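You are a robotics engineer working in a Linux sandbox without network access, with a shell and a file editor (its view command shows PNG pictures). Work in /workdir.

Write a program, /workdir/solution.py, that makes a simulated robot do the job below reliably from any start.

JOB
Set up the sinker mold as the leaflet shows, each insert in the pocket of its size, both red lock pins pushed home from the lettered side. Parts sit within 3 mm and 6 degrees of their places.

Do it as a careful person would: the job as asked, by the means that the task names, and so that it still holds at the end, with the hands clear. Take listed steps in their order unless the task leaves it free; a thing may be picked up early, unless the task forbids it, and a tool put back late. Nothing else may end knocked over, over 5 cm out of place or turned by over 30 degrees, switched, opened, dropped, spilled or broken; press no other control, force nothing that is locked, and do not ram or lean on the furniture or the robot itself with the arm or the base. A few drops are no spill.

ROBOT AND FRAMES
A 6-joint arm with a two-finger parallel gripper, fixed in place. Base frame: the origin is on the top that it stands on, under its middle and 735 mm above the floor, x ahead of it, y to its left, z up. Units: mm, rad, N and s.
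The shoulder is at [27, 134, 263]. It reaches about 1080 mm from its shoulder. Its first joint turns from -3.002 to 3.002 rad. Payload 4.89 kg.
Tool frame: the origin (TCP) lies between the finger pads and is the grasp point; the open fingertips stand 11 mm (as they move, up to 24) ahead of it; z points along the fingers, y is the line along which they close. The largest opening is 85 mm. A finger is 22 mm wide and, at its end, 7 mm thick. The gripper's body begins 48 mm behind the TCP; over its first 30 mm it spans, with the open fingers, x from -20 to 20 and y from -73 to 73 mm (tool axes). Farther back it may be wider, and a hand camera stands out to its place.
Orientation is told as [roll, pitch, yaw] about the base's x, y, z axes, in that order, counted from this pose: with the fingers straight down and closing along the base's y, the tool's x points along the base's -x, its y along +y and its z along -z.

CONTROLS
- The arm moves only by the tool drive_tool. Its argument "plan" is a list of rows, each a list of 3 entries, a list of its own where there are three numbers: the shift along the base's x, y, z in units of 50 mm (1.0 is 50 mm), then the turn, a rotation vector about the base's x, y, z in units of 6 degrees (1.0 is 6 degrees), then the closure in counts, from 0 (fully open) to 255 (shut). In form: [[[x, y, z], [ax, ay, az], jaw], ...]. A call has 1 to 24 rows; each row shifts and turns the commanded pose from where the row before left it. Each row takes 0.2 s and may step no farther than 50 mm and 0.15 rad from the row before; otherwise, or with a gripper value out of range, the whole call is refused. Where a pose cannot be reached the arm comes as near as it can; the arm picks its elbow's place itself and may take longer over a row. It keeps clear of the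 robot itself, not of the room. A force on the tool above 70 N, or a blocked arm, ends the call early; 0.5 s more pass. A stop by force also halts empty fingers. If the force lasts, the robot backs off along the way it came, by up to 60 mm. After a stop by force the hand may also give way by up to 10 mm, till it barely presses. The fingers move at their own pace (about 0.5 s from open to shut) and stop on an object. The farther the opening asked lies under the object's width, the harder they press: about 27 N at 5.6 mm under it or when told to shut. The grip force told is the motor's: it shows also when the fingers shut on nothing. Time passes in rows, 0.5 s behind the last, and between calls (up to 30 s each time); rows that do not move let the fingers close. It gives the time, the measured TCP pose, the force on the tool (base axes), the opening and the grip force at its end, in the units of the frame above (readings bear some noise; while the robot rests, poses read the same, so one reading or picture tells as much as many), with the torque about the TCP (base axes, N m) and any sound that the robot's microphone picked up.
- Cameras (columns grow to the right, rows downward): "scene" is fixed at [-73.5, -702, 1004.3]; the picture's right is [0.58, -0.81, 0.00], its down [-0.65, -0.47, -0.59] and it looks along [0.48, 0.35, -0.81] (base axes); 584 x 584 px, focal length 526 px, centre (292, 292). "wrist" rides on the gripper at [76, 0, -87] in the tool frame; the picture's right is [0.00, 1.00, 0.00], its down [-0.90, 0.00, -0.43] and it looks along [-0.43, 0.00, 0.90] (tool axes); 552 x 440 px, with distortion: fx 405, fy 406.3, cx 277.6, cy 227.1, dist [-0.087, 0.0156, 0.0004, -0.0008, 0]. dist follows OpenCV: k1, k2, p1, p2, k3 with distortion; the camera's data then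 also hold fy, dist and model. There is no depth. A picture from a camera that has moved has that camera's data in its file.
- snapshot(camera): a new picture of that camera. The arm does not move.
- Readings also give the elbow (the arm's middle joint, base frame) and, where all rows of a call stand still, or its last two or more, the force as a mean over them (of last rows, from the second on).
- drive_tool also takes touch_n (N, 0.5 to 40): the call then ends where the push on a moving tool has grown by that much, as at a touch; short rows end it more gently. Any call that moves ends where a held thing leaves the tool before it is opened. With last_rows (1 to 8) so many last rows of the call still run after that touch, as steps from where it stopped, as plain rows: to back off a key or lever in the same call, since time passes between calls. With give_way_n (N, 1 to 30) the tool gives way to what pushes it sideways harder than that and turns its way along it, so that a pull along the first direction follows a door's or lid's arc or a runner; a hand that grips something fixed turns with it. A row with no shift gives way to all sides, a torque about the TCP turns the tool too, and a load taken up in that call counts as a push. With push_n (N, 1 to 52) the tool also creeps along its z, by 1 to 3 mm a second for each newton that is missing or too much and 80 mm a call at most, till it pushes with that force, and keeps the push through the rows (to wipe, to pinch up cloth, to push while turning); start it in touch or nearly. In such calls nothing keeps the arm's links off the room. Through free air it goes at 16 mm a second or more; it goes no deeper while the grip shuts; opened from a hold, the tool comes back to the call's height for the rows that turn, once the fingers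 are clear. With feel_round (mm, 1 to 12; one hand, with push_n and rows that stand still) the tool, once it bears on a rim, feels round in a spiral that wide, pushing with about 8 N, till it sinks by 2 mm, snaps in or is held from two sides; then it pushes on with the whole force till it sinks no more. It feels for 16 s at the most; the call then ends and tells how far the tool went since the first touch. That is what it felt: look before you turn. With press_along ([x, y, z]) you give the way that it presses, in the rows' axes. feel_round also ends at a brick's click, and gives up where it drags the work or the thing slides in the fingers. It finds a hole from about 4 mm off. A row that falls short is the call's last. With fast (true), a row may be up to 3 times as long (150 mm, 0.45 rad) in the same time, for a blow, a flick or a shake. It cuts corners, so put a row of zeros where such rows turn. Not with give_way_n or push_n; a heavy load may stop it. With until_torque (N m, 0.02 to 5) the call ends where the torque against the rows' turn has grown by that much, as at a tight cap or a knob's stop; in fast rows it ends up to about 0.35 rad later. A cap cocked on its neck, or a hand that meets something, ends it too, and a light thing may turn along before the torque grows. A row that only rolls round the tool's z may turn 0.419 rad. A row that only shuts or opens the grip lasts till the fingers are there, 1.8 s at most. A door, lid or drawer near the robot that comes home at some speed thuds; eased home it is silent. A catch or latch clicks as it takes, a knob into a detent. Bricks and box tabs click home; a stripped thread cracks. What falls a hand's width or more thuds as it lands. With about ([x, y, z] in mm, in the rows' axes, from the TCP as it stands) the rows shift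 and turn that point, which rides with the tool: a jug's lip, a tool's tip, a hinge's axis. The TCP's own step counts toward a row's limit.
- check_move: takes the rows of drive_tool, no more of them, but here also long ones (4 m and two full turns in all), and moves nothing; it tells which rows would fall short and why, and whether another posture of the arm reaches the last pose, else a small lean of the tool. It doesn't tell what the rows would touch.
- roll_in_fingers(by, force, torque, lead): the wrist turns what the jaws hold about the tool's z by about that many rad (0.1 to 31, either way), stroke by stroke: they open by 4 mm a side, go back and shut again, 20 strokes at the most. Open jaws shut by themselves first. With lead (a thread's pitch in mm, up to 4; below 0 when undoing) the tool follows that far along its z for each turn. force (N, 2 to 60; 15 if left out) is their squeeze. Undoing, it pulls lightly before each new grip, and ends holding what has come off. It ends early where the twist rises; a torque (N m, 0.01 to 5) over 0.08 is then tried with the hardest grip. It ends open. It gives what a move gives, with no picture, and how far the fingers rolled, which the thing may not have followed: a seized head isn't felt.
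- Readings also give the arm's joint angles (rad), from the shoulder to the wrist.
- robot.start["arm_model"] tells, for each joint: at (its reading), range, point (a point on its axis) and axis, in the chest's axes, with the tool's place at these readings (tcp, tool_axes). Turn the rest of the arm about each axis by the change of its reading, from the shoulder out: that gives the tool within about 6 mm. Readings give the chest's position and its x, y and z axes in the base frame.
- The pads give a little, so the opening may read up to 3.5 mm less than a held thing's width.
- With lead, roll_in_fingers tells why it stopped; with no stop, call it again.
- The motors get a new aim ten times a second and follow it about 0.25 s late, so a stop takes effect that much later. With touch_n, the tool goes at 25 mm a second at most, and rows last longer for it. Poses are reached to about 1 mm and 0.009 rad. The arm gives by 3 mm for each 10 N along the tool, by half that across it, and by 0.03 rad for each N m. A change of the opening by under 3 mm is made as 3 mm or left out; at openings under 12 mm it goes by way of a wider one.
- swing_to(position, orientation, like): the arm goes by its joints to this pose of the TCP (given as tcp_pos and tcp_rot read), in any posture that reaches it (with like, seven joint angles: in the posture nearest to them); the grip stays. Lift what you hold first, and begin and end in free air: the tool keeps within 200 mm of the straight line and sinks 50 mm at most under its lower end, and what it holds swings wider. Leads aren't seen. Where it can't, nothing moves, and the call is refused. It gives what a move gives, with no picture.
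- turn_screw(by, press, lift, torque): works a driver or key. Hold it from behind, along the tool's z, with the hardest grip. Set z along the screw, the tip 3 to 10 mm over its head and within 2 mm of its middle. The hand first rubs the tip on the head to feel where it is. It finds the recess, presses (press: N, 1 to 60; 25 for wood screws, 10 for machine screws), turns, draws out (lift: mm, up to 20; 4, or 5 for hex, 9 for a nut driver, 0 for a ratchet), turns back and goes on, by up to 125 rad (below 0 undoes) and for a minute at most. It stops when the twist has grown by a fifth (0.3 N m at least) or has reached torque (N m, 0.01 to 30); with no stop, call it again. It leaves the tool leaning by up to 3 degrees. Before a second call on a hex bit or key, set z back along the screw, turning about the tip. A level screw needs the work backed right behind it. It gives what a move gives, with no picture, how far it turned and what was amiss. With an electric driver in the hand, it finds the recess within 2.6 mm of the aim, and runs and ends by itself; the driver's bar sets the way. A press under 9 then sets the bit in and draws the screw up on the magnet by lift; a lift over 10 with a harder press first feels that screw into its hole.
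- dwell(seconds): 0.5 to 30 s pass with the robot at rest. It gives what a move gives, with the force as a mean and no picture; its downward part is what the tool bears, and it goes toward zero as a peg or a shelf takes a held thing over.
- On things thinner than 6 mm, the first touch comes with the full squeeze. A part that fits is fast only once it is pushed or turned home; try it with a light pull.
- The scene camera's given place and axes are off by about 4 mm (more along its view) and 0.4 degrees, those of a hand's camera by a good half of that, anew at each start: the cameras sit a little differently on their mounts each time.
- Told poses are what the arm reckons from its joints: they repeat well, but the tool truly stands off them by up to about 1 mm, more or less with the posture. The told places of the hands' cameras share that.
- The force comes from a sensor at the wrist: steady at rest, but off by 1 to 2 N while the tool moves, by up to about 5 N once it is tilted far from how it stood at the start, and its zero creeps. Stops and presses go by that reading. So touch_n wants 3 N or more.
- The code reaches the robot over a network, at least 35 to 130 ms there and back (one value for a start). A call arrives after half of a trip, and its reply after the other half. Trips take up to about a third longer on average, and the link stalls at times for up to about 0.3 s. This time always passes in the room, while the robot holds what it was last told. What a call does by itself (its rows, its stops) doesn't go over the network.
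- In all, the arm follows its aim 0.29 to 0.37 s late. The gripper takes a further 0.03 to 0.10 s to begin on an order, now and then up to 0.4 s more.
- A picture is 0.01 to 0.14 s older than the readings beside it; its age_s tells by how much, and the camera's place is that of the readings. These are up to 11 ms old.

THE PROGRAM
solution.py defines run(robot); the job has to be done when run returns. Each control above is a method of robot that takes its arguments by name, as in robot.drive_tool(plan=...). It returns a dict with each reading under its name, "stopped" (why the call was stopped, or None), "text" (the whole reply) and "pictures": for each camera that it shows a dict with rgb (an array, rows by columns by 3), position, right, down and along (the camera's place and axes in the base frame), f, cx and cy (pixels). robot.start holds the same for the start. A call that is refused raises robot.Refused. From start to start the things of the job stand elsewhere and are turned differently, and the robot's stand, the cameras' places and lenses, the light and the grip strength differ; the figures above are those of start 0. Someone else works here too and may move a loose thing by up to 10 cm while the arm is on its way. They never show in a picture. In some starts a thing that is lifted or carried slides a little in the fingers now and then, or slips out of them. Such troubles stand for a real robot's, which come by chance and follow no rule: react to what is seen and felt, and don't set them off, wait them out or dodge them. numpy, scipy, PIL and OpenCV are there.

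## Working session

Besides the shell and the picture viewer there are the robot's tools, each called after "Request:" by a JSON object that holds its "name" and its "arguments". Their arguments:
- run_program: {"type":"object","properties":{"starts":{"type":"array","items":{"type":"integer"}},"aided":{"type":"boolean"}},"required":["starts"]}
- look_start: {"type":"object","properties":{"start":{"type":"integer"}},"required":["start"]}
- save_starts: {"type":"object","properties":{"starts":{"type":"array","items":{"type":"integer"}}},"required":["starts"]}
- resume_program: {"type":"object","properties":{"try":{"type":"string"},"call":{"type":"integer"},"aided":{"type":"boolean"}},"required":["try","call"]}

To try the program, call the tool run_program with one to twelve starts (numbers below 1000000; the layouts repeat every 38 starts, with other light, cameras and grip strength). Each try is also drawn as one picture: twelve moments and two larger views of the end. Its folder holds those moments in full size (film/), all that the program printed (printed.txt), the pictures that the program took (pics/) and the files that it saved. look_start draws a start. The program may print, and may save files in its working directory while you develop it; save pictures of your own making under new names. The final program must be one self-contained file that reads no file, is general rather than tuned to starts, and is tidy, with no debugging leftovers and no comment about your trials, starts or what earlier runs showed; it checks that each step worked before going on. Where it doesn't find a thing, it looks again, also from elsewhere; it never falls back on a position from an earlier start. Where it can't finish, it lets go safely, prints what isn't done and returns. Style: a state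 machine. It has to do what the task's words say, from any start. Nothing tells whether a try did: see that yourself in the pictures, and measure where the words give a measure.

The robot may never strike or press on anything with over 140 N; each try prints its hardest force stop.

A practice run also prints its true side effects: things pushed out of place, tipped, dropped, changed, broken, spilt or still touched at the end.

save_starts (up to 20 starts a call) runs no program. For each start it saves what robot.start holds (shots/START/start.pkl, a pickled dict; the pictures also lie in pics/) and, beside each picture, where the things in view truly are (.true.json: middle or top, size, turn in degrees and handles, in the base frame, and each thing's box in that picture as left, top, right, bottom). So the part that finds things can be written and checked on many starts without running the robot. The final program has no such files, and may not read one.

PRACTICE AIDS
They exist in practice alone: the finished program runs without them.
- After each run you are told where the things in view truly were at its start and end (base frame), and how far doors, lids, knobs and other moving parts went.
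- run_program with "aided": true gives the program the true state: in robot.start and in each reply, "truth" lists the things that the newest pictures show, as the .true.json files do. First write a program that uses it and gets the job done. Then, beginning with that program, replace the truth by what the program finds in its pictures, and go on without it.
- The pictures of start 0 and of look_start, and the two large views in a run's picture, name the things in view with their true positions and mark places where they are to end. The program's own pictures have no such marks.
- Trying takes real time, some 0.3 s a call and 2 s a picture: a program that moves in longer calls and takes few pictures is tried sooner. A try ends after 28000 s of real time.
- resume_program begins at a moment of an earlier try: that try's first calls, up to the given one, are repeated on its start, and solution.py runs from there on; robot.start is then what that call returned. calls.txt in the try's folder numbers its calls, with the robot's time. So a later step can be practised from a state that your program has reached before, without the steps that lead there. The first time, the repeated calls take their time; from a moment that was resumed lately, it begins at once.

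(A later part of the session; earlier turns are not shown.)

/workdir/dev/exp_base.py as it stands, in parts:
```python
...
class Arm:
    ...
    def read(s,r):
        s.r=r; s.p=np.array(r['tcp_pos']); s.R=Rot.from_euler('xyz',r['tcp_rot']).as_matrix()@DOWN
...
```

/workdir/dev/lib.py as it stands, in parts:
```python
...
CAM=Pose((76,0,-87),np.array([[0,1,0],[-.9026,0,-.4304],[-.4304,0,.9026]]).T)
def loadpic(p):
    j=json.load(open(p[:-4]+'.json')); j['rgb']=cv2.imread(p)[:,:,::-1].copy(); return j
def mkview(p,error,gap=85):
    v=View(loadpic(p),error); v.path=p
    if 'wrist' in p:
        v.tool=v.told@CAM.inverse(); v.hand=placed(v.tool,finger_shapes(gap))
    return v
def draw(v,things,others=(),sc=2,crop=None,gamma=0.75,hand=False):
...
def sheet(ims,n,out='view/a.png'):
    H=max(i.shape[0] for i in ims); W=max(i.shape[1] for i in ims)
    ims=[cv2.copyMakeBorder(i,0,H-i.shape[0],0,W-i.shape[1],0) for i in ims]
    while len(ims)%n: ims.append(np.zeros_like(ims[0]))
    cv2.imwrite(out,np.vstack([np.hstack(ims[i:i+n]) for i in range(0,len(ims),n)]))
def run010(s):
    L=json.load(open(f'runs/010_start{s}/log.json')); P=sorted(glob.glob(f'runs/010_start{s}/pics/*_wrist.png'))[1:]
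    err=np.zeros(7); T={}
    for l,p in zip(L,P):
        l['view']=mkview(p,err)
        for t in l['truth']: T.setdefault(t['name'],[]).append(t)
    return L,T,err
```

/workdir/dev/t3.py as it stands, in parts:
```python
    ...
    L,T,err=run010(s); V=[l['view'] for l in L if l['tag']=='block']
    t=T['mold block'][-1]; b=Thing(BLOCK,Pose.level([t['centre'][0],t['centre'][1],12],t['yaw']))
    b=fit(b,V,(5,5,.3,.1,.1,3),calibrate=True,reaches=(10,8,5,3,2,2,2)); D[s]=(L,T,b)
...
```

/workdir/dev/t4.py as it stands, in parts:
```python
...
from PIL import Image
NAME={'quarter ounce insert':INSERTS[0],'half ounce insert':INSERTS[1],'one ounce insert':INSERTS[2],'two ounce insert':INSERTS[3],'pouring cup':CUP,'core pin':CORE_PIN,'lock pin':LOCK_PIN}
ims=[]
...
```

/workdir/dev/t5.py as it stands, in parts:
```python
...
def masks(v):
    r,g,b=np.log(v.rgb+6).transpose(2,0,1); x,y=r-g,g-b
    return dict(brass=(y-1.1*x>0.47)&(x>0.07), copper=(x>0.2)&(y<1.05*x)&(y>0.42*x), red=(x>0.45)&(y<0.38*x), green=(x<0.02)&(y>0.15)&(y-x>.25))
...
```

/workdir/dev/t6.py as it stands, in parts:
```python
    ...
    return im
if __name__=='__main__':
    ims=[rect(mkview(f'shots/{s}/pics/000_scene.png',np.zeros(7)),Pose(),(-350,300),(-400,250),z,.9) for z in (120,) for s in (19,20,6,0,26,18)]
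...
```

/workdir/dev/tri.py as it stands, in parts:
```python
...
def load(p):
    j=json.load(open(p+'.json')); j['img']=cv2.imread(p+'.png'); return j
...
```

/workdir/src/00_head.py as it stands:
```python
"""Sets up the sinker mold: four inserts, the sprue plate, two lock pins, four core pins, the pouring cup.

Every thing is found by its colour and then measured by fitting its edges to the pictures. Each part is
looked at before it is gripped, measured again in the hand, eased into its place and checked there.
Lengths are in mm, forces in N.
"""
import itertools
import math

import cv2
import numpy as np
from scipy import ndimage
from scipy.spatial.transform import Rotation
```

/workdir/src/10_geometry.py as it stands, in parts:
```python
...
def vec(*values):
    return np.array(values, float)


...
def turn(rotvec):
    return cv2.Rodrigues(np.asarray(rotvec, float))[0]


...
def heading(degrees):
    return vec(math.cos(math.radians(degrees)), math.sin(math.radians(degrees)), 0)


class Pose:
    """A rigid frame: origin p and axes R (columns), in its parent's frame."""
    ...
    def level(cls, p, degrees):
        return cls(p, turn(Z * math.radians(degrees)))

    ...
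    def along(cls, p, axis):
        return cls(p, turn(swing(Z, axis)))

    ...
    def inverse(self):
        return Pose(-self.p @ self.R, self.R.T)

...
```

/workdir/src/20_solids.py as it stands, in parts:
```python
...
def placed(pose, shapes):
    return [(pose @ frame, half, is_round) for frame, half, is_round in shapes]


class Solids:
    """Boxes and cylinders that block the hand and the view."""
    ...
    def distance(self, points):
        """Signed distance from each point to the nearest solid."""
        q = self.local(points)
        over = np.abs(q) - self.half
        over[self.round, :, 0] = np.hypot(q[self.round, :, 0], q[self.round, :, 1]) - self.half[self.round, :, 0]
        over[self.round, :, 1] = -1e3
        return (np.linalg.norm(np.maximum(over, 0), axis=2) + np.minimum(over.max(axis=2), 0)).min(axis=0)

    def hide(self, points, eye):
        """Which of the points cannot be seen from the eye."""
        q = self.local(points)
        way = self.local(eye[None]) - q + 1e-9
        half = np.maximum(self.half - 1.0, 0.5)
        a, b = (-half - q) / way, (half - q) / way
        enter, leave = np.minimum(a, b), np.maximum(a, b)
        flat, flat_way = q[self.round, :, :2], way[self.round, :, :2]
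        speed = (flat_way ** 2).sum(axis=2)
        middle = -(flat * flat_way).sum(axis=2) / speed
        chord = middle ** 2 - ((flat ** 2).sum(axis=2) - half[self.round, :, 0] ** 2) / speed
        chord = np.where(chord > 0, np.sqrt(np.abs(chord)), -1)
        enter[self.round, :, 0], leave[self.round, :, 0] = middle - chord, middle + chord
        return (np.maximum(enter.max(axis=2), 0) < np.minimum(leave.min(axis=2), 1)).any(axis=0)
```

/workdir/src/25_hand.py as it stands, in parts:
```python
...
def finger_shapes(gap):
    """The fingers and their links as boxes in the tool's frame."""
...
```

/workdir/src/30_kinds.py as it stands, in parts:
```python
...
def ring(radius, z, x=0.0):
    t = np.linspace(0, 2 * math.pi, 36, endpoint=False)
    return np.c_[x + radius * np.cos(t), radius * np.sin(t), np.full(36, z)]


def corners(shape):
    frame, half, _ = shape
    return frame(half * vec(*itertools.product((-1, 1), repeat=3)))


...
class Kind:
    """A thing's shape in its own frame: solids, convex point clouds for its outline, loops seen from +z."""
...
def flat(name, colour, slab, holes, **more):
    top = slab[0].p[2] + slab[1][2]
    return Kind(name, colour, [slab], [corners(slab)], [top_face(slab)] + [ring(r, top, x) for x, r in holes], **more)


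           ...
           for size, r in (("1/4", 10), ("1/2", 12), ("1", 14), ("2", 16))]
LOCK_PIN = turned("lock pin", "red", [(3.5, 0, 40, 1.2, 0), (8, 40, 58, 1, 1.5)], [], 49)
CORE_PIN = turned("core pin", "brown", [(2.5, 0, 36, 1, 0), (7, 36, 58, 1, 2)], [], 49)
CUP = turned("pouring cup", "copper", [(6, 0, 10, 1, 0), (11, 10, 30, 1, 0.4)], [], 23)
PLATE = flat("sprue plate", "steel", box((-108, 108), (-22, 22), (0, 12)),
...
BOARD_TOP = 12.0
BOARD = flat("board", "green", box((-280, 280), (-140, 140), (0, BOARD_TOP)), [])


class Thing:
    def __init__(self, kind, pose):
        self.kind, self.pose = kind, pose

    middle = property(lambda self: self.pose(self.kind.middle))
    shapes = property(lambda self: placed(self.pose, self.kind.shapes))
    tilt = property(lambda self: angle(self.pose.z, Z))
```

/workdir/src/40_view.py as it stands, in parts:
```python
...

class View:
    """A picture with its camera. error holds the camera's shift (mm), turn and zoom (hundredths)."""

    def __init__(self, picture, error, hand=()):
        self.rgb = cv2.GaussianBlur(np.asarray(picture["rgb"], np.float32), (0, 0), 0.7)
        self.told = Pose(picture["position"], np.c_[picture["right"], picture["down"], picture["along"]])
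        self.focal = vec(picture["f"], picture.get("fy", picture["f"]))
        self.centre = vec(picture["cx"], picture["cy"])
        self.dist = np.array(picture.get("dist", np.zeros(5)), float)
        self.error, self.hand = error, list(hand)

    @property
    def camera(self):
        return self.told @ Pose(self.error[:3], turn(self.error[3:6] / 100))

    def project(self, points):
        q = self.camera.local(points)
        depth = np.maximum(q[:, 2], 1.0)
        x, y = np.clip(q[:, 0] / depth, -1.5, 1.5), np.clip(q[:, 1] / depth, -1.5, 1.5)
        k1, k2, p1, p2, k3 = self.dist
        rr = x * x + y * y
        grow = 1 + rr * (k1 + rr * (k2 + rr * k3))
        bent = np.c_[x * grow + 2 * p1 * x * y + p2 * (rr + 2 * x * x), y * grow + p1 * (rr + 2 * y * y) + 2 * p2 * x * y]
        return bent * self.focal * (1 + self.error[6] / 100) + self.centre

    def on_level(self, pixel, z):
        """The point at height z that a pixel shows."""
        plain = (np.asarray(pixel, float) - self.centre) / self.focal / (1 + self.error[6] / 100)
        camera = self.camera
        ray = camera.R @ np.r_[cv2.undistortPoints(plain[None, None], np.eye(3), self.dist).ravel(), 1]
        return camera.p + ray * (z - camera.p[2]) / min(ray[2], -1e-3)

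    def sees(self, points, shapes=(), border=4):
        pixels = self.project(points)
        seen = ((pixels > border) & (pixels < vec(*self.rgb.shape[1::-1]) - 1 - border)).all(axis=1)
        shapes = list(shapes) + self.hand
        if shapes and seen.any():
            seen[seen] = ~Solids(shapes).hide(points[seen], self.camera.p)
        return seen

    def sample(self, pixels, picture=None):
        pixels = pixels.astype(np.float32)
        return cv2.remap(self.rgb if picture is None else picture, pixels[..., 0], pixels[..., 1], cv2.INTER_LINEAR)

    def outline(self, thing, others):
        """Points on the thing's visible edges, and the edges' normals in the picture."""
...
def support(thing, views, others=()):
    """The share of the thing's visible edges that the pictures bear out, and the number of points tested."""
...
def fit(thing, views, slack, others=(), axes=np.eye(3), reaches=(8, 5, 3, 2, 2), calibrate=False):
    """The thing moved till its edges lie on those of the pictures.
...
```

View /workdir/view/a.png

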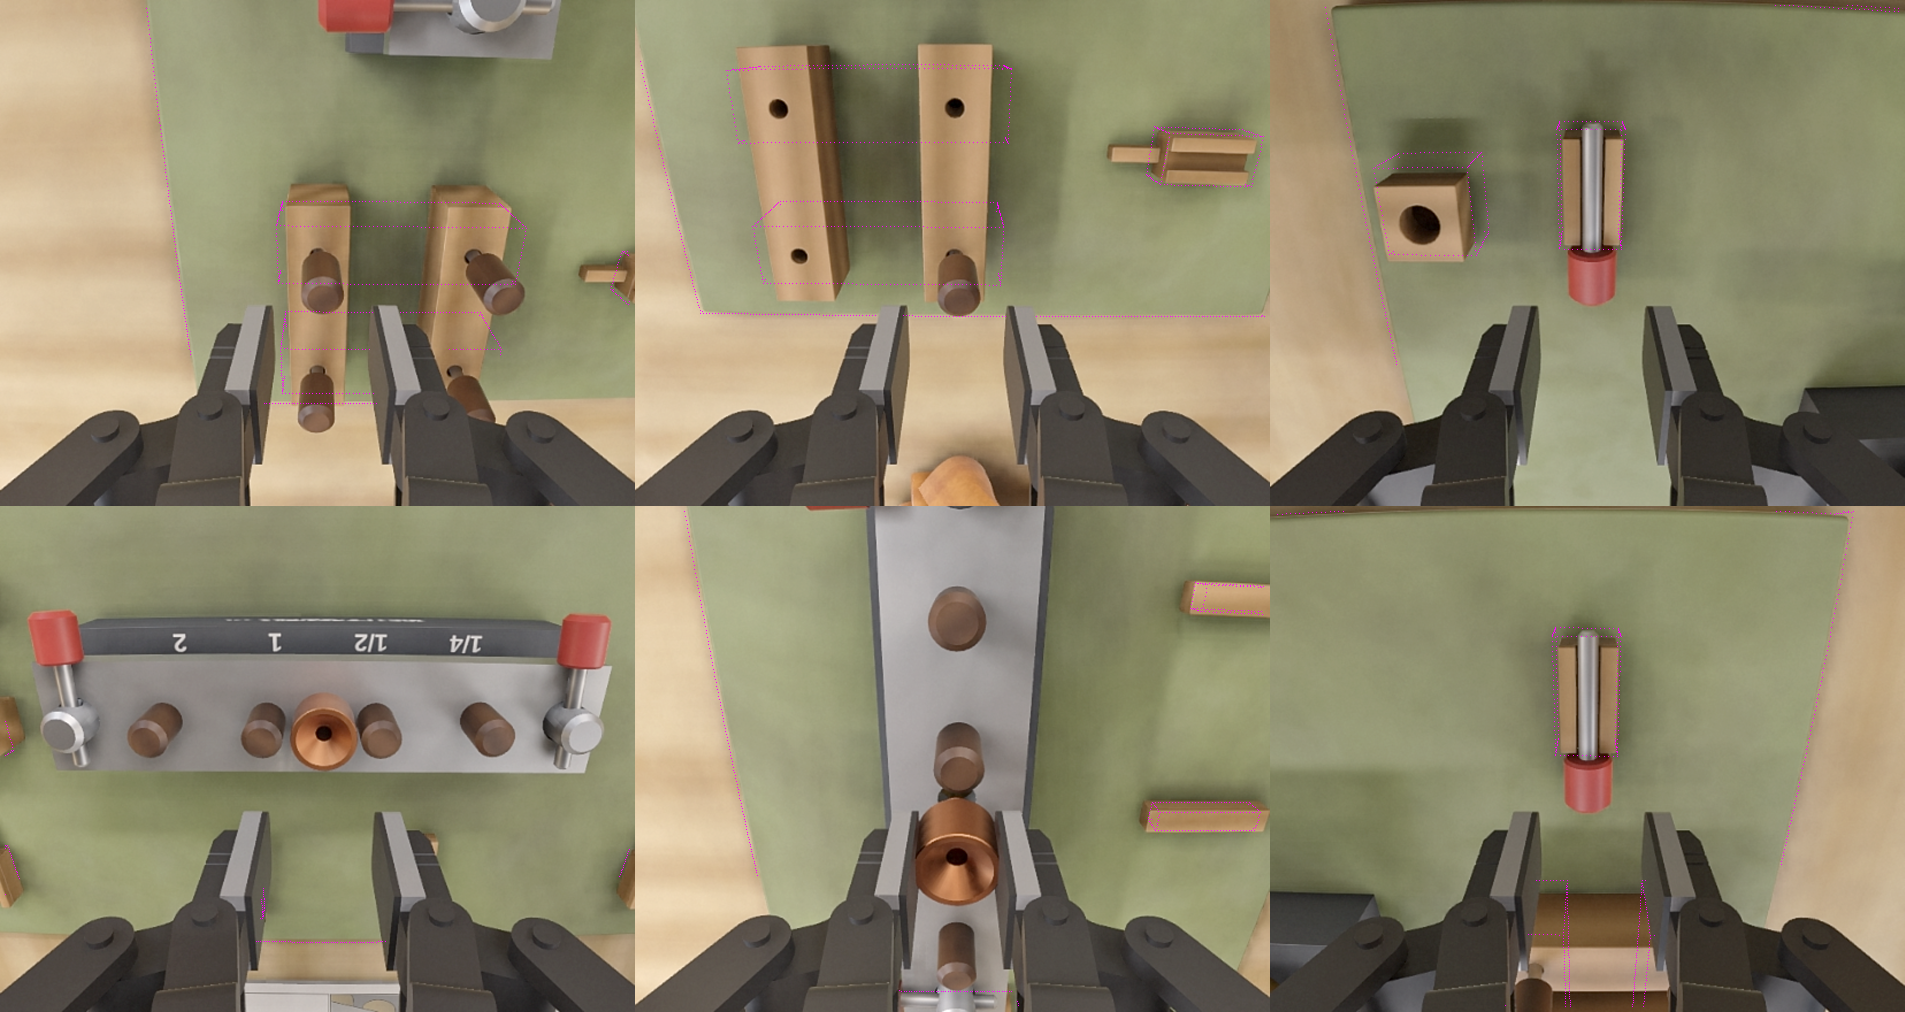

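```bash
cd /workdir; python - <<'E'
p='src/30_kinds.py'; s=open(p).read()
s=s.replace('[(3.5, 0, 40, 1.2, 0), (8, 40, 58, 1, 1.5)]','[(3, 0, 40, 1.2, 0), (8, 40, 58, 1, 1.5)]')
s=s.replace('[(2.5, 0, 36, 1, 0), (7, 36, 58, 1, 2)]','[(2.5, 0, 36, 1.2, 0), (6.9, 36, 58, 0.7, 2)]')
s=s.replace('[(6, 0, 10, 1, 0), (11, 10, 30, 1, 0.4)], [], 23','[(6, 0, 10, 1, 0), (11.1, 10, 30, 1.2, 0)], [(9.5, 30)], 23')
s=s.replace('"core pin", "brown"','"core pin", "copper"')
s=s.replace('''BOARD = flat("board", "green", box((-280, 280), (-140, 140), (0, BOARD_TOP)), [])
''','''BOARD = flat("board", "green", box((-280, 280), (-140, 140), (0, BOARD_TOP)), [])
BOARD.shapes += [box((158, 257), (y - 12, y + 12), (12, 42)) for y in (-75, -15)]
BOARD.shapes += [box((x - 9, x + 9), (67, 102), (12, 27)) for x in (-200, 200)]
BOARD.shapes += [box((x - 3, x + 3), (48, 67), (12, 19)) for x in (-200, 200)]
BOARD.shapes += [box((x - 5, x + 5), (55, 115), (12, 22)) for x in (-60, 40)]
BOARD.shapes += [box((-270, -240), (65, 95), (12, 32))]

SHEET = Pose(R=turn(X * math.radians(-27)))
LEAFLET = Kind("leaflet", "paper", placed(SHEET, [box((-210, 210), (0, 3), (0, 297))]), [SHEET(corners(
    box((-210, 210), (0, 3), (0, 297))))])
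LEAFLET.shapes += [box((-210, 210), (0, 193), (0, 3)), box((-200, 200), (85, 180), (0, 150))]
''')
open(p,'w').write(s)
p='src/40_view.py'; s=open(p).read()
s=s.replace('''        self.error, self.hand = error, list(hand)
''','''        self.error, self.hand, self.masks = error, list(hand), colour_masks(self.rgb)
''').replace('''class View:''','''def ramp(value, zero, one):
    return np.clip((value - zero) / (one - zero), 0, 1)


def colour_masks(rgb):
    """For each colour of the job: how well each pixel matches it, from 0 to 1."""
    red, green, blue = np.log(rgb + 6).transpose(2, 0, 1)
    warm, yellow, light = red - green, green - blue, rgb[..., 1]
    hue = np.degrees(np.arctan2(yellow, warm))
    grey = ramp(np.hypot(warm, yellow), 0.3, 0.16)
    return {"brass": ramp(yellow - 1.1 * warm, 0.33, 0.55) * ramp(warm, 0.04, 0.11),
            "copper": ramp(hue, 55, 43) * ramp(hue, 15, 28) * ramp(warm, 0.12, 0.25),
            "red": ramp(hue, 28, 18) * ramp(warm, 0.3, 0.5),
            "green": ramp(warm, 0.1, 0.02) * ramp(yellow, 0.1, 0.22),
            "slate": grey * ramp(light, 160, 110),
            "steel": grey * ramp(light, 70, 110),
            "paper": grey * ramp(light, 90, 170)}


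class View:''')
open(p,'w').write(s)
E
cat > src/50_find.py <<'E'


# ---------------------------------------------------------------- finding things

def patch(x, y, z, count=(7, 3)):
    return vec(*itertools.product(np.linspace(*x, count[0]), np.linspace(*y, count[1]), [z]))


def border(half_x, half_y, z):
    return np.vstack([patch((-half_x, half_x), (-half_y, half_y), z, (9, 2)),
                      patch((-half_x, half_x), (-half_y / 2, half_y / 2), z, (2, 3))])


def slab_pattern(kind, margin):
    """Where a flat thing's colour should show, and where it should not: (points, colour, weight)."""
    x, y, z = kind.shapes[0][1]
    return [(border(x - margin, y - margin, 2 * z), kind.colour, 1), (border(x + margin, y + margin, 2 * z), kind.colour, -1)]


FACE = SHEET @ Pose((0, 0, 148), turn(X * math.pi / 2))
LEAFLET_PATTERN = [(FACE(border(204, 142, 0)), "paper", 1), (FACE(border(218, 156, 0)), "paper", -1)]
BOARD_PATTERN = slab_pattern(BOARD, 12) + [(patch((-230, 130), (-110, 120), BOARD_TOP), "green", 1),
                                           (patch((-80, 80), (-55, -15), 42), "slate", 0.3),
                                           (patch((-80, 60), (75, 95), 34), "steel", 0.3),
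                                           (patch((-150, 150), (220, 290), 110), "paper", 0.5)]


def scan(views, pattern, around, span):
    """The level pose within span (x, y, degrees) of around where the pattern matches best, and how well."""
    def match(guesses):
        total = np.zeros(len(guesses))
        c, s = np.cos(np.radians(guesses[:, 2:])), np.sin(np.radians(guesses[:, 2:]))
        for points, colour, weight in pattern:
            x, y, z = points.T
            moved = around(np.dstack([guesses[:, :1] + c * x - s * y, guesses[:, 1:2] + s * x + c * y, z + 0 * c]))
            shown, count = 0, 0
            for view in views:
                pixels = view.project(moved.reshape(-1, 3)).reshape(len(guesses), -1, 2)
                free = view.sample(pixels, view.free)
                shown, count = shown + free * view.sample(pixels, view.masks[colour]), count + free
            total += weight * np.where(count > 0.5, shown / np.maximum(count, 0.5), 0.35).mean(axis=1)
        return total

    dice = np.random.default_rng(0)
    guesses = dice.uniform(-1, 1, (5000, 3)) * span
    for spread in (0.12, 0.08, 0.05, 0.03, 0.015, 0.008):
        best = guesses[np.argsort(-match(guesses))[:40]]
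        guesses = np.vstack([best, np.repeat(best, 20, axis=0) + dice.normal(0, spread, (800, 3)) * span])
    scores = match(guesses)
    x, y, yaw = guesses[scores.argmax()]
    return around @ Pose.level((x, y, 0), yaw), scores.max()
E
python - <<'E'
p='/workdir/src/40_view.py'; s=open(p).read()
s=s.replace('''        self.error, self.hand, self.masks = error, list(hand), colour_masks(self.rgb)
''','''        self.error, self.hand, self.masks = error, list(hand), colour_masks(self.rgb)
        self.free = np.ones(self.rgb.shape[:2], np.float32)
        for shape in self.hand:
            cv2.fillConvexPoly(self.free, cv2.convexHull(self.project(corners(shape)).astype(np.int32)), 0)
''')
open(p,'w').write(s)
p='/workdir/dev/lib.py'; s=open(p).read()
s=s.replace('''    v=View(loadpic(p),error); v.path=p
    if 'wrist' in p:
        v.tool=v.told@CAM.inverse(); v.hand=placed(v.tool,finger_shapes(gap))
''','''    j=loadpic(p); tool=Pose(j['position'],np.c_[j['right'],j['down'],j['along']])@CAM.inverse()
    v=View(j,error,placed(tool,finger_shapes(gap)) if 'wrist' in p else []); v.path=p; v.tool=tool
''')
open(p,'w').write(s)
E
cat > dev/t8.py <<'E'
import sys; sys.path.insert(0,'dev')
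from lib import *
ims=[]
for s in range(40):
    v=mkview(f'shots/{s}/pics/000_scene.png',np.zeros(7)); T=json.load(open(f'shots/{s}/pics/000_scene.true.json')); T={t['name']:t for t in (T['things'] if isinstance(T,dict) else T)}
    pl=T['sprue plate']; B=Pose.level([*pl['centre'][:2],0],pl['yaw'])@Pose((10,-85,0))
    t0=time.time(); p,sc=scan([v],BOARD_PATTERN,Pose((450,0,0)),(550,700,180))
    b=fit(Thing(BOARD,p),[v],(20,20,.1,.1,.1,4),reaches=(10,6,4,2))
    q,sc2=scan([v],LEAFLET_PATTERN,b.pose+b.pose.y*190,(130,90,25))
    l=fit(Thing(LEAFLET,q),[v],(10,10,.1,.1,.1,3),reaches=(5,3,2))
    lf=[t for n,t in T.items() if 'leaflet' in n]
    print(s,round(sc,2),(p.p-B.p)[:2].round(),round(p.yaw-B.yaw),(b.pose.p-B.p)[:2].round(),round(b.pose.yaw-B.yaw,1),round(support(b,[v])[0],2),'|',round(sc2,2),round(support(l,[v])[0],2),*([(q((0,96.5,0))-lf[0]['centre'])[:2].round(),(l.pose((0,96.5,0))-lf[0]['centre'])[:2].round(),round(l.pose.yaw-lf[0]['yaw'],1)] if lf else []),round(time.time()-t0,1))
    if s in(0,12,17,19,20,27,18,33): ims.append(draw(v,[b,l],sc=.8))
sheet(ims,4)
E
python dev/t8.py
```

```text
0 2.87 [1. 5.] 1 [9. 0.] -0.0 0.73 | 0.56 0.6 0.2
1 2.59 [-10.  17.] 1 [-2. 13.] -0.5 0.67 | 0.6 0.65 [-8. 26.] [-3. 18.] -0.6 0.2
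2 2.77 [-10.  13.] 0 [-3.  5.] 0.2 0.76 | 0.72 0.59 [-4.  9.] [-4.  8.] 0.2 0.2
3 2.86 [18. 15.] 0 [15.  9.] 0.0 0.72 | 0.62 0.72 [10. 14.] [12. 12.] -0.1 0.2
4 2.87 [ 4. 25.] 1 [ 9. 20.] -0.2 0.59 | 0.67 0.57 [ 7. 22.] [ 6. 25.] -0.3 0.2
5 2.61 [-7.  0.] -1 [-2. -6.] -0.2 0.77 | 0.64 0.53 [ 1. -0.] [-1. -2.] 0.3 0.2
6 2.79 [14. 11.] 0 [8. 4.] -0.5 0.74 | 0.85 0.7 [ 8. 13.] [ 0. 20.] -0.4 0.2
7 2.7 [-15.  11.] 0 [-9.  5.] -0.1 0.63 | 0.6 0.6 [-8.  9.] [-9.  7.] 0.8 0.2
8 2.91 [10. 11.] -1 [1. 7.] -0.4 0.66 | 0.67 0.64 [3. 8.] [ 3. 11.] 0.3 0.2
9 2.87 [9. 5.] 0 [-0. -2.] -0.2 0.78 | 0.82 0.64 [1. 7.] [2. 1.] -0.4 0.2
10 2.85 [-1. 14.] 0 [6. 9.] -0.2 0.6 | 0.56 0.68 [12. 21.] [ 6. 13.] -0.1 0.2
11 2.66 [ 2. -0.] 1 [1. 1.] -0.1 0.58 | 0.61 0.56 [-4. -1.] [0. 1.] 0.8 0.2
12 2.9 [-5. 18.] 0 [-2. 12.] -0.4 0.6 | 0.73 0.7 [-1. 19.] [-5. 25.] -0.7 0.2
13 2.94 [ 2. -9.] 1 [  7. -11.] 0.3 0.67 | 0.65 0.57 [ 4. -3.] [ 5. -6.] -1.1 0.2
14 2.84 [-5.  7.] 0 [-4. -1.] -0.2 0.74 | 0.77 0.55 [-7. 10.] [-5.  4.] 0.2 0.2
15 2.85 [-3.  9.] 0 [6. 4.] -0.3 0.64 | 0.5 0.67 [8. 4.] [5. 8.] 0.5 0.2
16 2.87 [-6.  2.] 0 [ 3. -3.] -0.4 0.69 | 0.77 0.6 [7. 7.] [5. 1.] -0.0 0.2
17 2.62 [-15.   4.] 0 [-10.  -5.] -0.3 0.72 | 0.55 0.46 0.2
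18 2.86 [3. 6.] 2 [-0.  3.] -0.3 0.7 | 0.66 0.54 [ 5. 12.] [2. 6.] -0.5 0.2
19 2.66 [-17.  14.] 0 [-10.   8.] -0.1 0.81 | 0.63 0.7 0.2
20 3.0 [-11.   2.] 1 [-3. -1.] 0.1 0.81 | 0.49 0.63 0.2
21 2.46 [ 9. 16.] 0 [ 9. 12.] -0.0 0.65 | 0.53 0.57 [15. 15.] [15. 18.] -0.5 0.2
22 2.85 [-1.  5.] -1 [ 0. -2.] -0.0 0.75 | 0.63 0.65 [-4.  6.] [1. 0.] -0.6 0.2
23 2.56 [ 5. 14.] 0 [4. 8.] 0.1 0.69 | 0.42 0.63 [12. 15.] [ 7. 14.] -0.2 0.2
24 2.49 [0. 3.] 0 [-3. -2.] -0.1 0.67 | 0.66 0.61 [-0. -0.] [-2.  2.] -0.3 0.2
25 2.92 [-12.   4.] -1 [-5. -1.] -0.7 0.7 | 0.43 0.62 [-6.  8.] [-0.  3.] -1.1 0.2
26 2.73 [-10.  25.] 1 [ 1. 18.] 0.6 0.82 | 0.58 0.57 [ 3. 30.] [-1. 23.] 0.8 0.2
27 2.75 [-4.  2.] 1 [-0.  1.] -0.5 0.49 | 0.62 0.64 0.2
28 2.77 [-12.   1.] 0 [-3. -5.] 0.2 0.61 | 0.79 0.46 [-5. -4.] [-5. -2.] 1.3 0.2
29 2.8 [ 4. 10.] 2 [8. 6.] 0.2 0.78 | 0.51 0.66 [ 9. 15.] [ 9. 10.] 0.6 0.1
30 2.61 [-13.  13.] 0 [-9.  8.] 0.3 0.85 | 0.64 0.58 [-7. 21.] [-10.  14.] 0.7 0.1
31 2.82 [ 3. 13.] -1 [-5.  8.] 0.2 0.74 | 0.45 0.65 [-4.  9.] [-4. 12.] -0.4 0.2
32 2.91 [ 8. 15.] -1 [ 2. 10.] -0.4 0.71 | 0.47 0.72 [ 5. 13.] [ 2. 15.] -0.3 0.2
33 2.88 [2. 4.] 0 [10.  5.] -0.2 0.77 | 0.74 0.56 [ 5. 13.] [7. 7.] 0.6 0.2
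34 2.96 [-12.   1.] 1 [-4. -0.] -0.2 0.67 | 0.52 0.65 [-5.  1.] [-5.  5.] -0.3 0.2
35 2.75 [-6. 17.] 1 [-1.  8.] 0.6 0.86 | 0.78 0.58 [-1. 19.] [-5. 13.] 0.6 0.2
36 2.84 [13. -2.] 1 [ 6. -2.] -0.3 0.7 | 0.59 0.67 [12. -1.] [6. 1.] 0.1 0.2
37 2.56 [-2. -2.] 0 [ 3. -6.] 0.2 0.65 | 0.8 0.6 [ 3. -6.] [ 2. -1.] -0.7 0.2
38 2.84 [-12.  18.] 1 [-4. 10.] 0.6 0.79 | 0.62 0.41 [ 3. 17.] [ 3. 19.] 2.6 0.2
39 2.45 [-2. -0.] 0 [ 5. -4.] -0.0 0.78 | 0.66 0.64 [4. 3.] [ 6. -2.] -0.7 0.2
```

View /workdir/view/a.png

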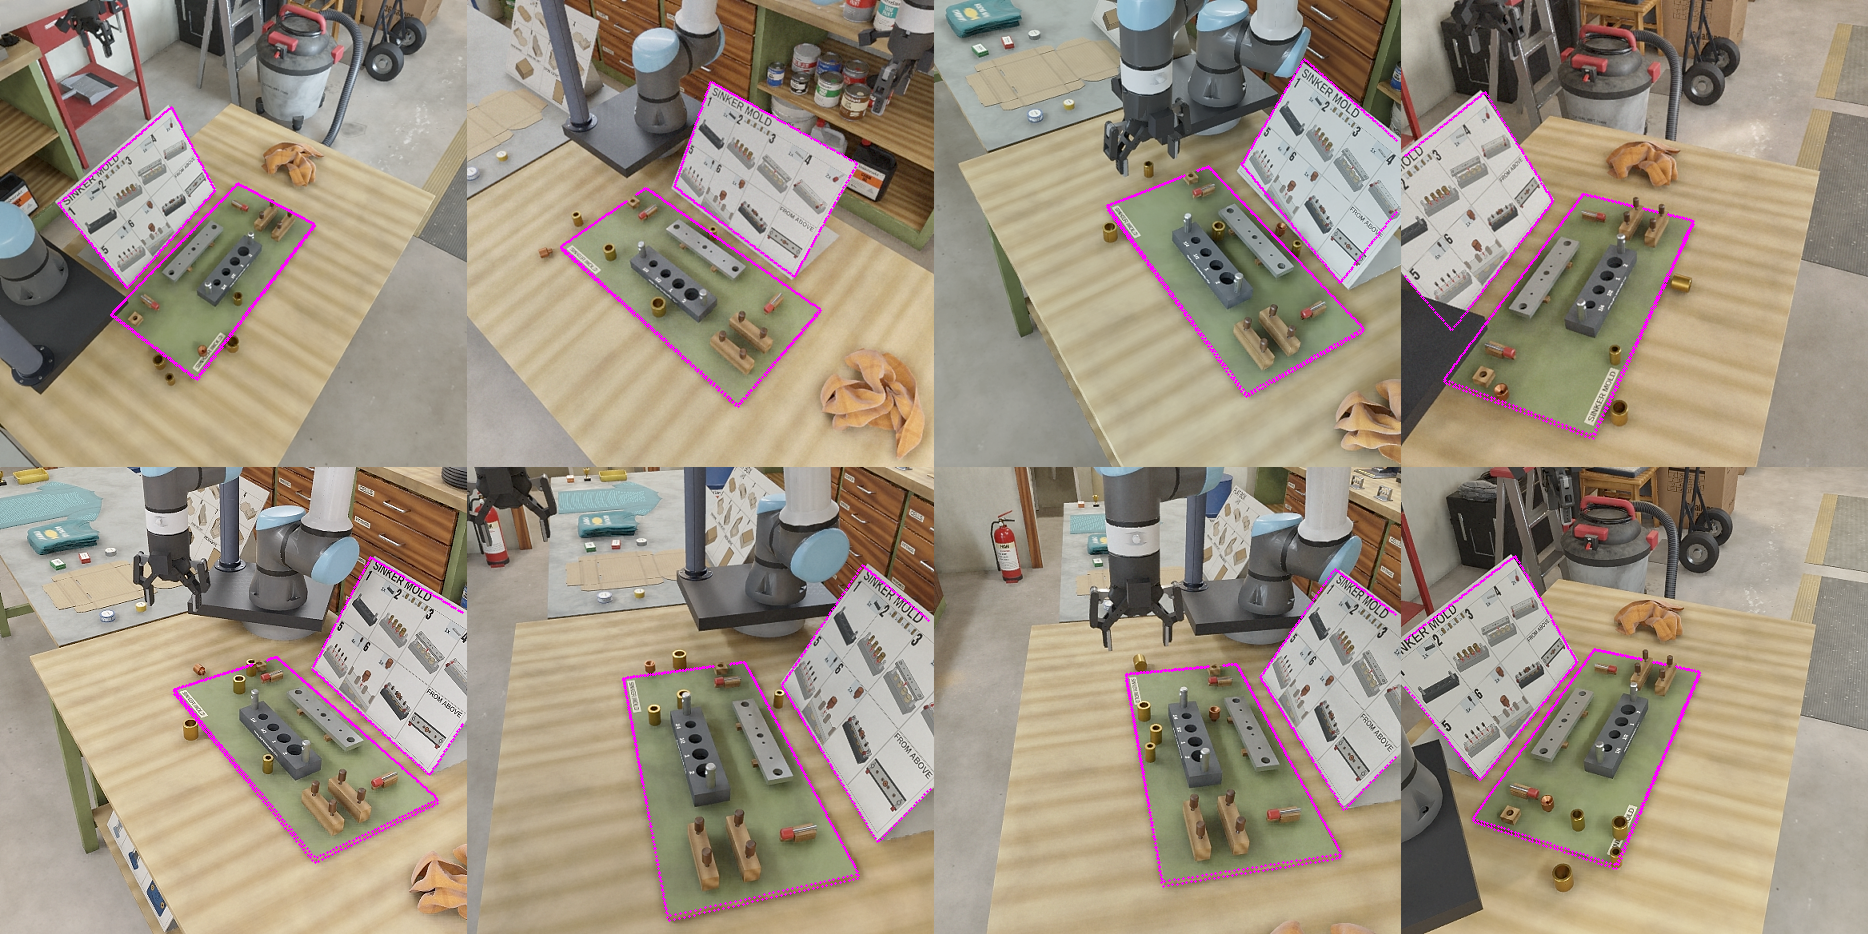

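```bash
cd /workdir; python - <<'E'
p='/workdir/src/40_view.py'; s=open(p).read()
s=s.replace('''    def project(self, points):''','''    @functools.cached_property
    def edge_maps(self):
        """For eight directions: how clear an edge with that normal lies at or next to each pixel."""
        across, down = (cv2.Sobel(self.rgb, cv2.CV_32F, dx, 1 - dx, scale=0.19) for dx in (1, 0))
        maps = [np.linalg.norm(across * math.cos(a) + down * math.sin(a), axis=2) for a in np.arange(8) * math.pi / 8]
        light = 25 + self.rgb.max(axis=2)
        return np.array([cv2.GaussianBlur(ramp((maps[i] - maps[i - 4]) / light, 0.015, 0.1), (0, 0), 1.0)
                         for i in range(8)])

    def project(self, points):''')
open(p,'w').write(s)
p='/workdir/src/00_head.py'; s=open(p).read()
s=s.replace("import itertools","import functools\nimport itertools")
open(p,'w').write(s)
p='/workdir/src/20_solids.py'; s=open(p).read()
s=s.replace('''    def hide(self''','''    def height(self, point):
        """The height of the highest surface at the point's place on the table."""
        line = vec(*point[:2], 0) + np.outer(np.arange(0.5, 100), Z)
        return line[self.distance(line) < 0, 2].max(initial=-0.5) + 0.5

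    def hide(self''')
open(p,'w').write(s)
E
cat >> src/50_find.py <<'E'


def head_of(kind):
    """The middle of a turned part's coloured piece, and half of that piece's length."""
    frame, half, _ = kind.shapes[-1]
    return frame.p, half[2]


def colour_share(thing, views, others):
    """How well the visible part of a turned part's coloured piece shows its colour."""
    middle, half = head_of(thing.kind)
    points = thing.pose(np.vstack([ring(0.4 * thing.kind.width, middle[2] + z * half)[::4] for z in (-0.7, 0, 0.7)]))
    shares = [view.sample(view.project(points)[None], view.masks[thing.kind.colour])[0, view.sees(points, others)]
              for view in views]
    return np.concatenate(shares + [[0]]).mean()


def spots(view, kind, known):
    """Pixels where the kind's colour gathers, outside the known parts, the strongest first."""
    size = kind.width * view.focal[0] / max(view.camera.p[2] - 25, 100)
    mask = view.masks[kind.colour] * view.free
    for thing in known:
        cv2.fillConvexPoly(mask, cv2.convexHull(view.project(thing.pose(thing.kind.points)).astype(np.int32)), 0)
    mask = cv2.GaussianBlur(mask, (0, 0), size / 3)
    rows, columns = np.nonzero((mask == ndimage.maximum_filter(mask, int(size))) & (mask > 0.22))
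    return np.c_[columns, rows][np.argsort(-mask[rows, columns])]


def resting_guesses(view, pixel, kinds, ground):
    """Ways in which a part of these kinds may stand or lie at a pixel, the best matching first."""
    shifts = vec(*itertools.product(range(-7, 8), repeat=2)) * view.focal[0] * 1.6 / view.camera.p[2]
    levels = {ground.height(view.on_level(pixel, z) + shift) for z in (20, 45) for shift in ring(6, 0)[::9]}
    guesses = []
    for kind, level in itertools.product(kinds, levels):
        middle, half = head_of(kind)
        sunk = 26 if kind is CORE_PIN and level > 30 else 0
        ways = [(Z, middle[2] - sunk), (-Z, half)] + [(heading(a), kind.width / 2) for a in range(0, 360, 15)]
        for axis, height in ways:
            def part_at(spot):
                return Thing(kind, Pose.along(view.on_level(spot, level + height) - axis * middle[2], axis))

            points, normals = view.outline(part_at(pixel), ())
            if len(points) < 25:
                continue
            pixels = np.round(view.project(points) + shifts[:, None]).astype(int)
            pixels = np.clip(pixels, 0, np.array(view.rgb.shape[1::-1]) - 1)
            bins = np.round(np.arctan2(normals[:, 1], normals[:, 0]) * 8 / math.pi).astype(int) % 8
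            scores = view.edge_maps[bins, pixels[..., 1], pixels[..., 0]].mean(axis=1)
            guesses.append(((scores.max() - 0.15) * len(points) ** 0.3, part_at(pixel + shifts[scores.argmax()])))
    return [thing for _, thing in sorted(guesses, key=lambda guess: -guess[0])]


RESTING, LEANING = (6, 6, 0.4, 0.7, 0.7, 15), (6, 6, 5, 15, 15, 15)


def merit(thing, views, others):
    """How far the pictures bear out a turned part, from 0 to about 1."""
    share, count = support(thing, views, others)
    return share * ramp(count, 10, 50) * ramp(colour_share(thing, views, others), 0.05, 0.2)


def identify(guesses, views, others):
    """The best of the guesses once fitted, and its merit. A part counts as leaning only if that fits far better."""
    fitted = [fit(thing, views, RESTING, others, reaches=(5, 3, 2)) for thing in guesses]
    ranked = sorted(((merit(thing, views, others), thing) for thing in fitted), key=lambda entry: -entry[0])
    for _, thing in ranked[:3]:
        thing = fit(thing, views, LEANING, others, reaches=(6, 6, 4, 3, 2))
        ranked.append((merit(thing, views, others) - 0.08, thing))
    best, thing = max(ranked, key=lambda entry: entry[0], default=(0, None))
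    return thing, best


def search(views, kinds, fixed, known):
    """All turned parts of these kinds in the views, beside the known ones, as (thing, merit)."""
    others = [shape for thing in fixed + known for shape in thing.shapes]
    ground = Solids([shape for thing in fixed if thing.kind is not LEAFLET for shape in thing.shapes])
    found = []
    for view in views:
        for pixel in spots(view, kinds[0], known + [thing for thing, score in found if score > 0.6])[:8]:
            near = [other for other in views if other.sees(view.on_level(pixel, 25)[None], border=-20)[0]]
            thing, score = identify(resting_guesses(view, pixel, kinds, ground)[:8], near, others)
            if score > 0.35:
                found.append((thing, score))
    kept = []
    for thing, score in sorted(found, key=lambda entry: -entry[1]):
        head = thing.pose(head_of(thing.kind)[0])[None]
        if all(Solids(other.shapes).distance(head)[0] > 4 for other in known + [entry[0] for entry in kept]):
            kept.append((thing, score))
    return kept
E
cat > dev/t9.py <<'E'
import sys; sys.path.insert(0,'dev')
from lib import *
NAME={'quarter ounce insert':INSERTS[0],'half ounce insert':INSERTS[1],'one ounce insert':INSERTS[2],'two ounce insert':INSERTS[3],'pouring cup':CUP,'core pin':CORE_PIN,'lock pin':LOCK_PIN}
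def setup(s):
    L,T,err=run010(s); V=[l['view'] for l in L if l['tag']=='block']
    t=T['mold block'][-1]; b=Thing(BLOCK,Pose.level([t['centre'][0],t['centre'][1],12],t['yaw']))
    b=fit(b,V,(5,5,.3,.1,.1,3),calibrate=True,reaches=(10,8,5,3,2,2,2))
    bd=Thing(BOARD,b.pose@Pose((0,35,-12))); pl=Thing(PLATE,b.pose@Pose((-10,120,10)))
    return L,T,[bd,b,pl]
def report(found,truth):
    for t,sc in found:
        d,tt=min(((np.linalg.norm(t.middle-u['centre']),u) for u in truth if u['name'] in NAME),key=lambda e:e[0])
        ok=d<4 and NAME[tt['name']] is t.kind and (abs(t.tilt-tt['tilt'])<8 or t.kind is LOCK_PIN)
        print(f"{t.kind.name[:4]} {sc:.2f}" + (f" d{d:.1f}" if ok else f" BAD({t.middle.round()} t{t.tilt:.0f} vs {tt['name'][:4]} d{d:.0f} t{tt['tilt']})"),end='; ')
if __name__=='__main__':
  for s in (5,6,12,17,19,22,23,26,28,29,33):
    L,T,fixed=setup(s); V=[l['view'] for l in L[:4]]; truth=[t for l in L[:4] for t in l['truth']]
    t0=time.time(); known=[]; print(s,end=': ')
    for kinds in (INSERTS,[LOCK_PIN],[CORE_PIN,CUP]):
        f=search(V,kinds,fixed,known); known+=[t for t,sc in f if sc>.5]; report(f,truth)
    print(round(time.time()-t0,1))
E
python dev/t9.py
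```

```text
5: 1 oz 0.90 d0.9; 1/2  0.86 d1.6; 2 oz 0.81 BAD([ 168. -374.   11.] t89 vs two  d5 t90); 1/4  0.78 d1.6; lock 0.77 d1.2; lock 0.73 d1.1; core 0.93 d2.0; core 0.91 d1.3; core 0.91 d1.4; core 0.91 d1.3; pour 0.72 d1.4; core 0.59 BAD([1031. -287.    7.] t90 vs core d306 t2); core 0.55 BAD([ 984. -264.    7.] t90 vs core d264 t2); core 0.54 BAD([1002. -213.    7.] t90 vs core d297 t2); core 0.44 BAD([ 953. -297.    7.] t90 vs core d229 t2); 5.8
6: 1 oz 0.89 d1.1; 1/4  0.84 BAD([ 125. -365.   10.] t90 vs half d3 t90); 1/4  0.69 d0.7; 2 oz 0.60 d0.9; lock 0.67 d1.4; lock 0.64 BAD([ 244. -233.   20.] t90 vs lock d8 t0); core 0.72 d0.8; core 0.70 d0.1; core 0.69 d0.6; core 0.68 d0.7; core 0.61 BAD([ 986. -293.    7.] t90 vs core d311 t2); pour 0.60 d0.5; core 0.54 BAD([ 974. -214.    7.] t90 vs core d317 t2); core 0.54 BAD([ 935. -262.    7.] t90 vs core d266 t2); core 0.50 BAD([ 854. -182.    7.] t90 vs lock d217 t0); pour 0.49 BAD([460. -61.  15.] t180 vs lock d254 t0); core 0.46 BAD([ 910. -283.    7.] t90 vs core d237 t2); 6.9
12: 1 oz 0.91 d1.5; 2 oz 0.88 d1.7; 1/2  0.87 d1.7; 1/4  0.74 d1.0; lock 0.73 d0.7; lock 0.72 d0.8; core 0.93 d1.9; core 0.92 d1.1; core 0.90 d0.9; core 0.90 d1.1; pour 0.83 d2.7; core 0.60 BAD([ 978. -299.    7.] t90 vs core d301 t2); core 0.58 BAD([ 954. -215.    7.] t90 vs core d298 t2); core 0.56 BAD([ 935. -266.    7.] t90 vs core d265 t2); pour 0.55 BAD([452. -83.  11.] t90 vs quar d105 t0); core 0.51 BAD([ 855. -195.    7.] t90 vs lock d215 t0); core 0.48 BAD([636. -56.   7.] t90 vs lock d180 t0); core 0.41 BAD([ 937. -306.    7.] t90 vs core d261 t2); 6.6
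17: 2 oz 0.83 d0.8; 1 oz 0.79 d0.9; 1/4  0.74 d1.2; 1/2  0.73 d0.3; lock 0.71 d0.4; lock 0.66 d0.5; core 0.79 d0.9; core 0.78 d0.4; core 0.78 d0.4; core 0.74 d0.8; core 0.60 BAD([1001. -161.    7.] t90 vs core d297 t2); core 0.57 BAD([ 996. -212.    7.] t90 vs core d277 t2); core 0.56 BAD([ 985. -213.    7.] t90 vs core d265 t2); core 0.56 BAD([1034. -251.    7.] t90 vs core d307 t2); pour 0.54 d1.5; core 0.47 BAD([ 955. -222.    7.] t90 vs core d235 t2); core 0.46 BAD([ 958. -234.    7.] t90 vs core d235 t2); pour 0.35 BAD([ 917. -137.   11.] t90 vs lock d228 t0); 9.0
19: 2 oz 0.95 BAD([536. -82.  18.] t180 vs two  d2 t0); 1/4  0.86 BAD([612. 103.  30.] t180 vs quar d2 t0); 1/2  0.84 d1.4; 1 oz 0.80 d1.6; lock 0.76 d1.3; lock 0.73 d1.3; lock 0.71 BAD([440. 415.   8.] t90 vs lock d172 t0); pour 0.92 d1.3; core 0.88 d1.2; core 0.88 d0.8; core 0.87 d0.4; core 0.87 d1.2; core 0.59 BAD([473. 454.   7.] t90 vs lock d172 t0); core 0.57 BAD([862. 529.   7.] t90 vs core d309 t2); core 0.57 BAD([801. 500.   7.] t90 vs core d250 t2); pour 0.48 BAD([272.   6.  21.] t87 vs half d30 t0); core 0.48 BAD([814. 510.   7.] t90 vs core d266 t2); core 0.46 BAD([767. 447.   7.] t90 vs core d189 t2); core 0.45 BAD([849. 503.   7.] t90 vs core d280 t2); core 0.44 BAD([705. 495.   7.] t90 vs lock d208 t0); 6.8
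22: 1/4  0.96 BAD([ 157. -328.   18.] t180 vs quar d3 t0); 1/2  0.88 d3.5; 2 oz 0.81 d2.0; 1 oz 0.64 d2.4; lock 0.63 BAD([ 696. -181.   21.] t90 vs lock d7 t0); lock 0.62 d2.8; core 0.87 d1.9; core 0.84 d2.1; core 0.79 d1.4; core 0.77 d1.9; core 0.64 BAD([ 985. -211.    7.] t90 vs core d266 t2); pour 0.63 d2.6; core 0.62 BAD([1009. -270.    7.] t90 vs core d282 t2); core 0.55 BAD([1038. -242.    7.] t90 vs core d312 t2); pour 0.54 BAD([1030. -179.   11.] t90 vs core d317 t2); pour 0.46 BAD([ 922. -127.   15.] t157 vs lock d235 t0); pour 0.41 BAD([ 894. -285.   11.] t90 vs core d168 t2); 6.6
23: 1/2  0.82 BAD([575. -68.  18.] t0 vs half d14 t0); 2 oz 0.81 d0.6; 1/4  0.72 BAD([ 449. -366.   18.] t180 vs quar d1 t0); 1/2  0.68 BAD([363. -32.  12.] t90 vs one  d12 t68); lock 0.77 d0.4; lock 0.61 BAD([ 696. -133.   20.] t90 vs lock d8 t0); core 0.88 d0.9; core 0.86 d0.4; core 0.84 d0.8; core 0.83 d0.9; pour 0.66 d0.7; core 0.66 BAD([ 986. -162.    7.] t90 vs core d267 t2); core 0.64 BAD([1004. -220.    7.] t90 vs core d277 t2); core 0.57 BAD([1037. -194.    7.] t90 vs core d311 t2); pour 0.46 BAD([ 892. -235.   11.] t90 vs core d166 t2); pour 0.43 BAD([918. -74.  11.] t83 vs lock d231 t0); 6.7
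26: 1 oz 0.83 d0.9; 1/2  0.82 d1.4; 1/4  0.79 d0.9; 2 oz 0.75 d0.7; lock 0.74 d1.5; lock 0.72 d1.1; lock 0.48 BAD([631. -67.   9.] t102 vs lock d181 t0); core 0.84 d1.3; core 0.84 d0.6; core 0.82 d0.3; core 0.81 d0.7; pour 0.68 d0.8; core 0.65 BAD([1003. -320.    7.] t90 vs core d275 t2); core 0.63 BAD([1015. -257.    7.] t90 vs core d296 t2); core 0.59 BAD([ 983. -268.    7.] t90 vs core d263 t2); core 0.53 BAD([ 954. -271.    7.] t90 vs core d234 t2); pour 0.52 BAD([ 915. -182.   11.] t90 vs lock d227 t0); pour 0.46 BAD([ 969. -303.   11.] t90 vs core d243 t2); pour 0.42 BAD([674. -39.  11.] t90 vs lock d198 t0); pour 0.40 BAD([ 911. -248.   11.] t90 vs core d200 t2); pour 0.39 BAD([ 904. -337.   11.] t90 vs core d178 t2); pour 0.38 BAD([ 914. -292.   11.] t90 vs core d190 t2); 8.8
28: 1/2  0.92 BAD([ 150. -398.   18.] t180 vs half d1 t0); 2 oz 0.74 d1.4; 1 oz 0.72 d1.8; 1/4  0.70 d1.5; lock 0.74 d1.5; lock 0.70 d1.8; core 0.88 d1.2; core 0.87 d1.2; core 0.86 d1.0; core 0.84 d0.9; core 0.62 BAD([ 985. -294.    7.] t90 vs core d309 t2); core 0.60 BAD([ 974. -215.    7.] t90 vs core d316 t2); pour 0.56 BAD([ 872. -177.   11.] t90 vs lock d235 t0); core 0.55 BAD([ 423. -172.    7.] t90 vs pour d36 t90); core 0.52 BAD([ 949. -334.    7.] t90 vs core d272 t2); pour 0.50 BAD([461. -61.  15.] t180 vs pour d73 t153); core 0.49 BAD([ 840. -342.    7.] t90 vs core d166 t2); pour 0.49 BAD([ 458. -151.   11.] t90 vs pour d7 t90); pour 0.49 BAD([ 448. -155.   23.] t90 vs pour d14 t90); core 0.47 BAD([ 935. -263.    7.] t90 vs core d265 t2); pour 0.47 BAD([ 861. -248.   11.] t90 vs core d200 t2); pour 0.44 BAD([ 188. -233.   23.] t90 vs lock d57 t0); core 0.37 BAD([ 848. -282.    7.] t90 vs core d178 t2); 8.5
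29: 1 oz 0.91 BAD([ 304. -384.   30.] t180 vs one  d0 t0); 2 oz 0.82 d0.2; 1/2  0.81 d0.5; 1/4  0.56 d2.7; lock 0.74 d0.8; lock 0.69 d0.7; core 0.90 d0.2; core 0.90 d0.8; core 0.90 d0.7; core 0.83 d0.5; pour 0.80 d0.7; pour 0.72 BAD([457. -15.  11.] t90 vs half d207 t0); core 0.63 BAD([1029. -245.    7.] t90 vs core d303 t2); core 0.55 BAD([1002. -161.    6.] t105 vs core d298 t2); core 0.54 BAD([ 984. -213.    7.] t90 vs core d265 t2); core 0.51 BAD([ 922. -133.   30.] t172 vs lock d233 t0); pour 0.47 BAD([668.   6.  11.] t90 vs lock d194 t0); 7.6
33: 1/4  0.91 BAD([ 374. -201.   18.] t0 vs quar d13 t0); 2 oz 0.82 d1.1; 1/2  0.78 BAD([ 335. -103.   30.] t180 vs half d1 t0); 1 oz 0.77 d1.8; lock 0.65 BAD([552. 289.  35.] t90 vs lock d8 t0); lock 0.58 BAD([267.  10.  20.] t90 vs lock d7 t0); pour 0.82 BAD([346. 293.  11.] t90 vs lock d206 t0); pour 0.68 d0.2; core 0.67 BAD([685. 207.  41.] t0 vs core d4 t2); core 0.63 d1.1; core 0.63 BAD([674. 490.   7.] t90 vs lock d235 t0); core 0.63 d0.5; core 0.61 BAD([654. 262.  29.] t0 vs core d23 t2); core 0.59 d0.5; core 0.57 BAD([837. 489.   7.] t90 vs core d310 t2); pour 0.57 BAD([785. 518.  11.] t90 vs core d305 t2); core 0.56 BAD([776. 473.   4.] t76 vs core d263 t2); pour 0.44 BAD([795. 438.  11.] t90 vs core d245 t2); core 0.38 BAD([446. 423.   7.] t90 vs lock d171 t0); 7.3
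```

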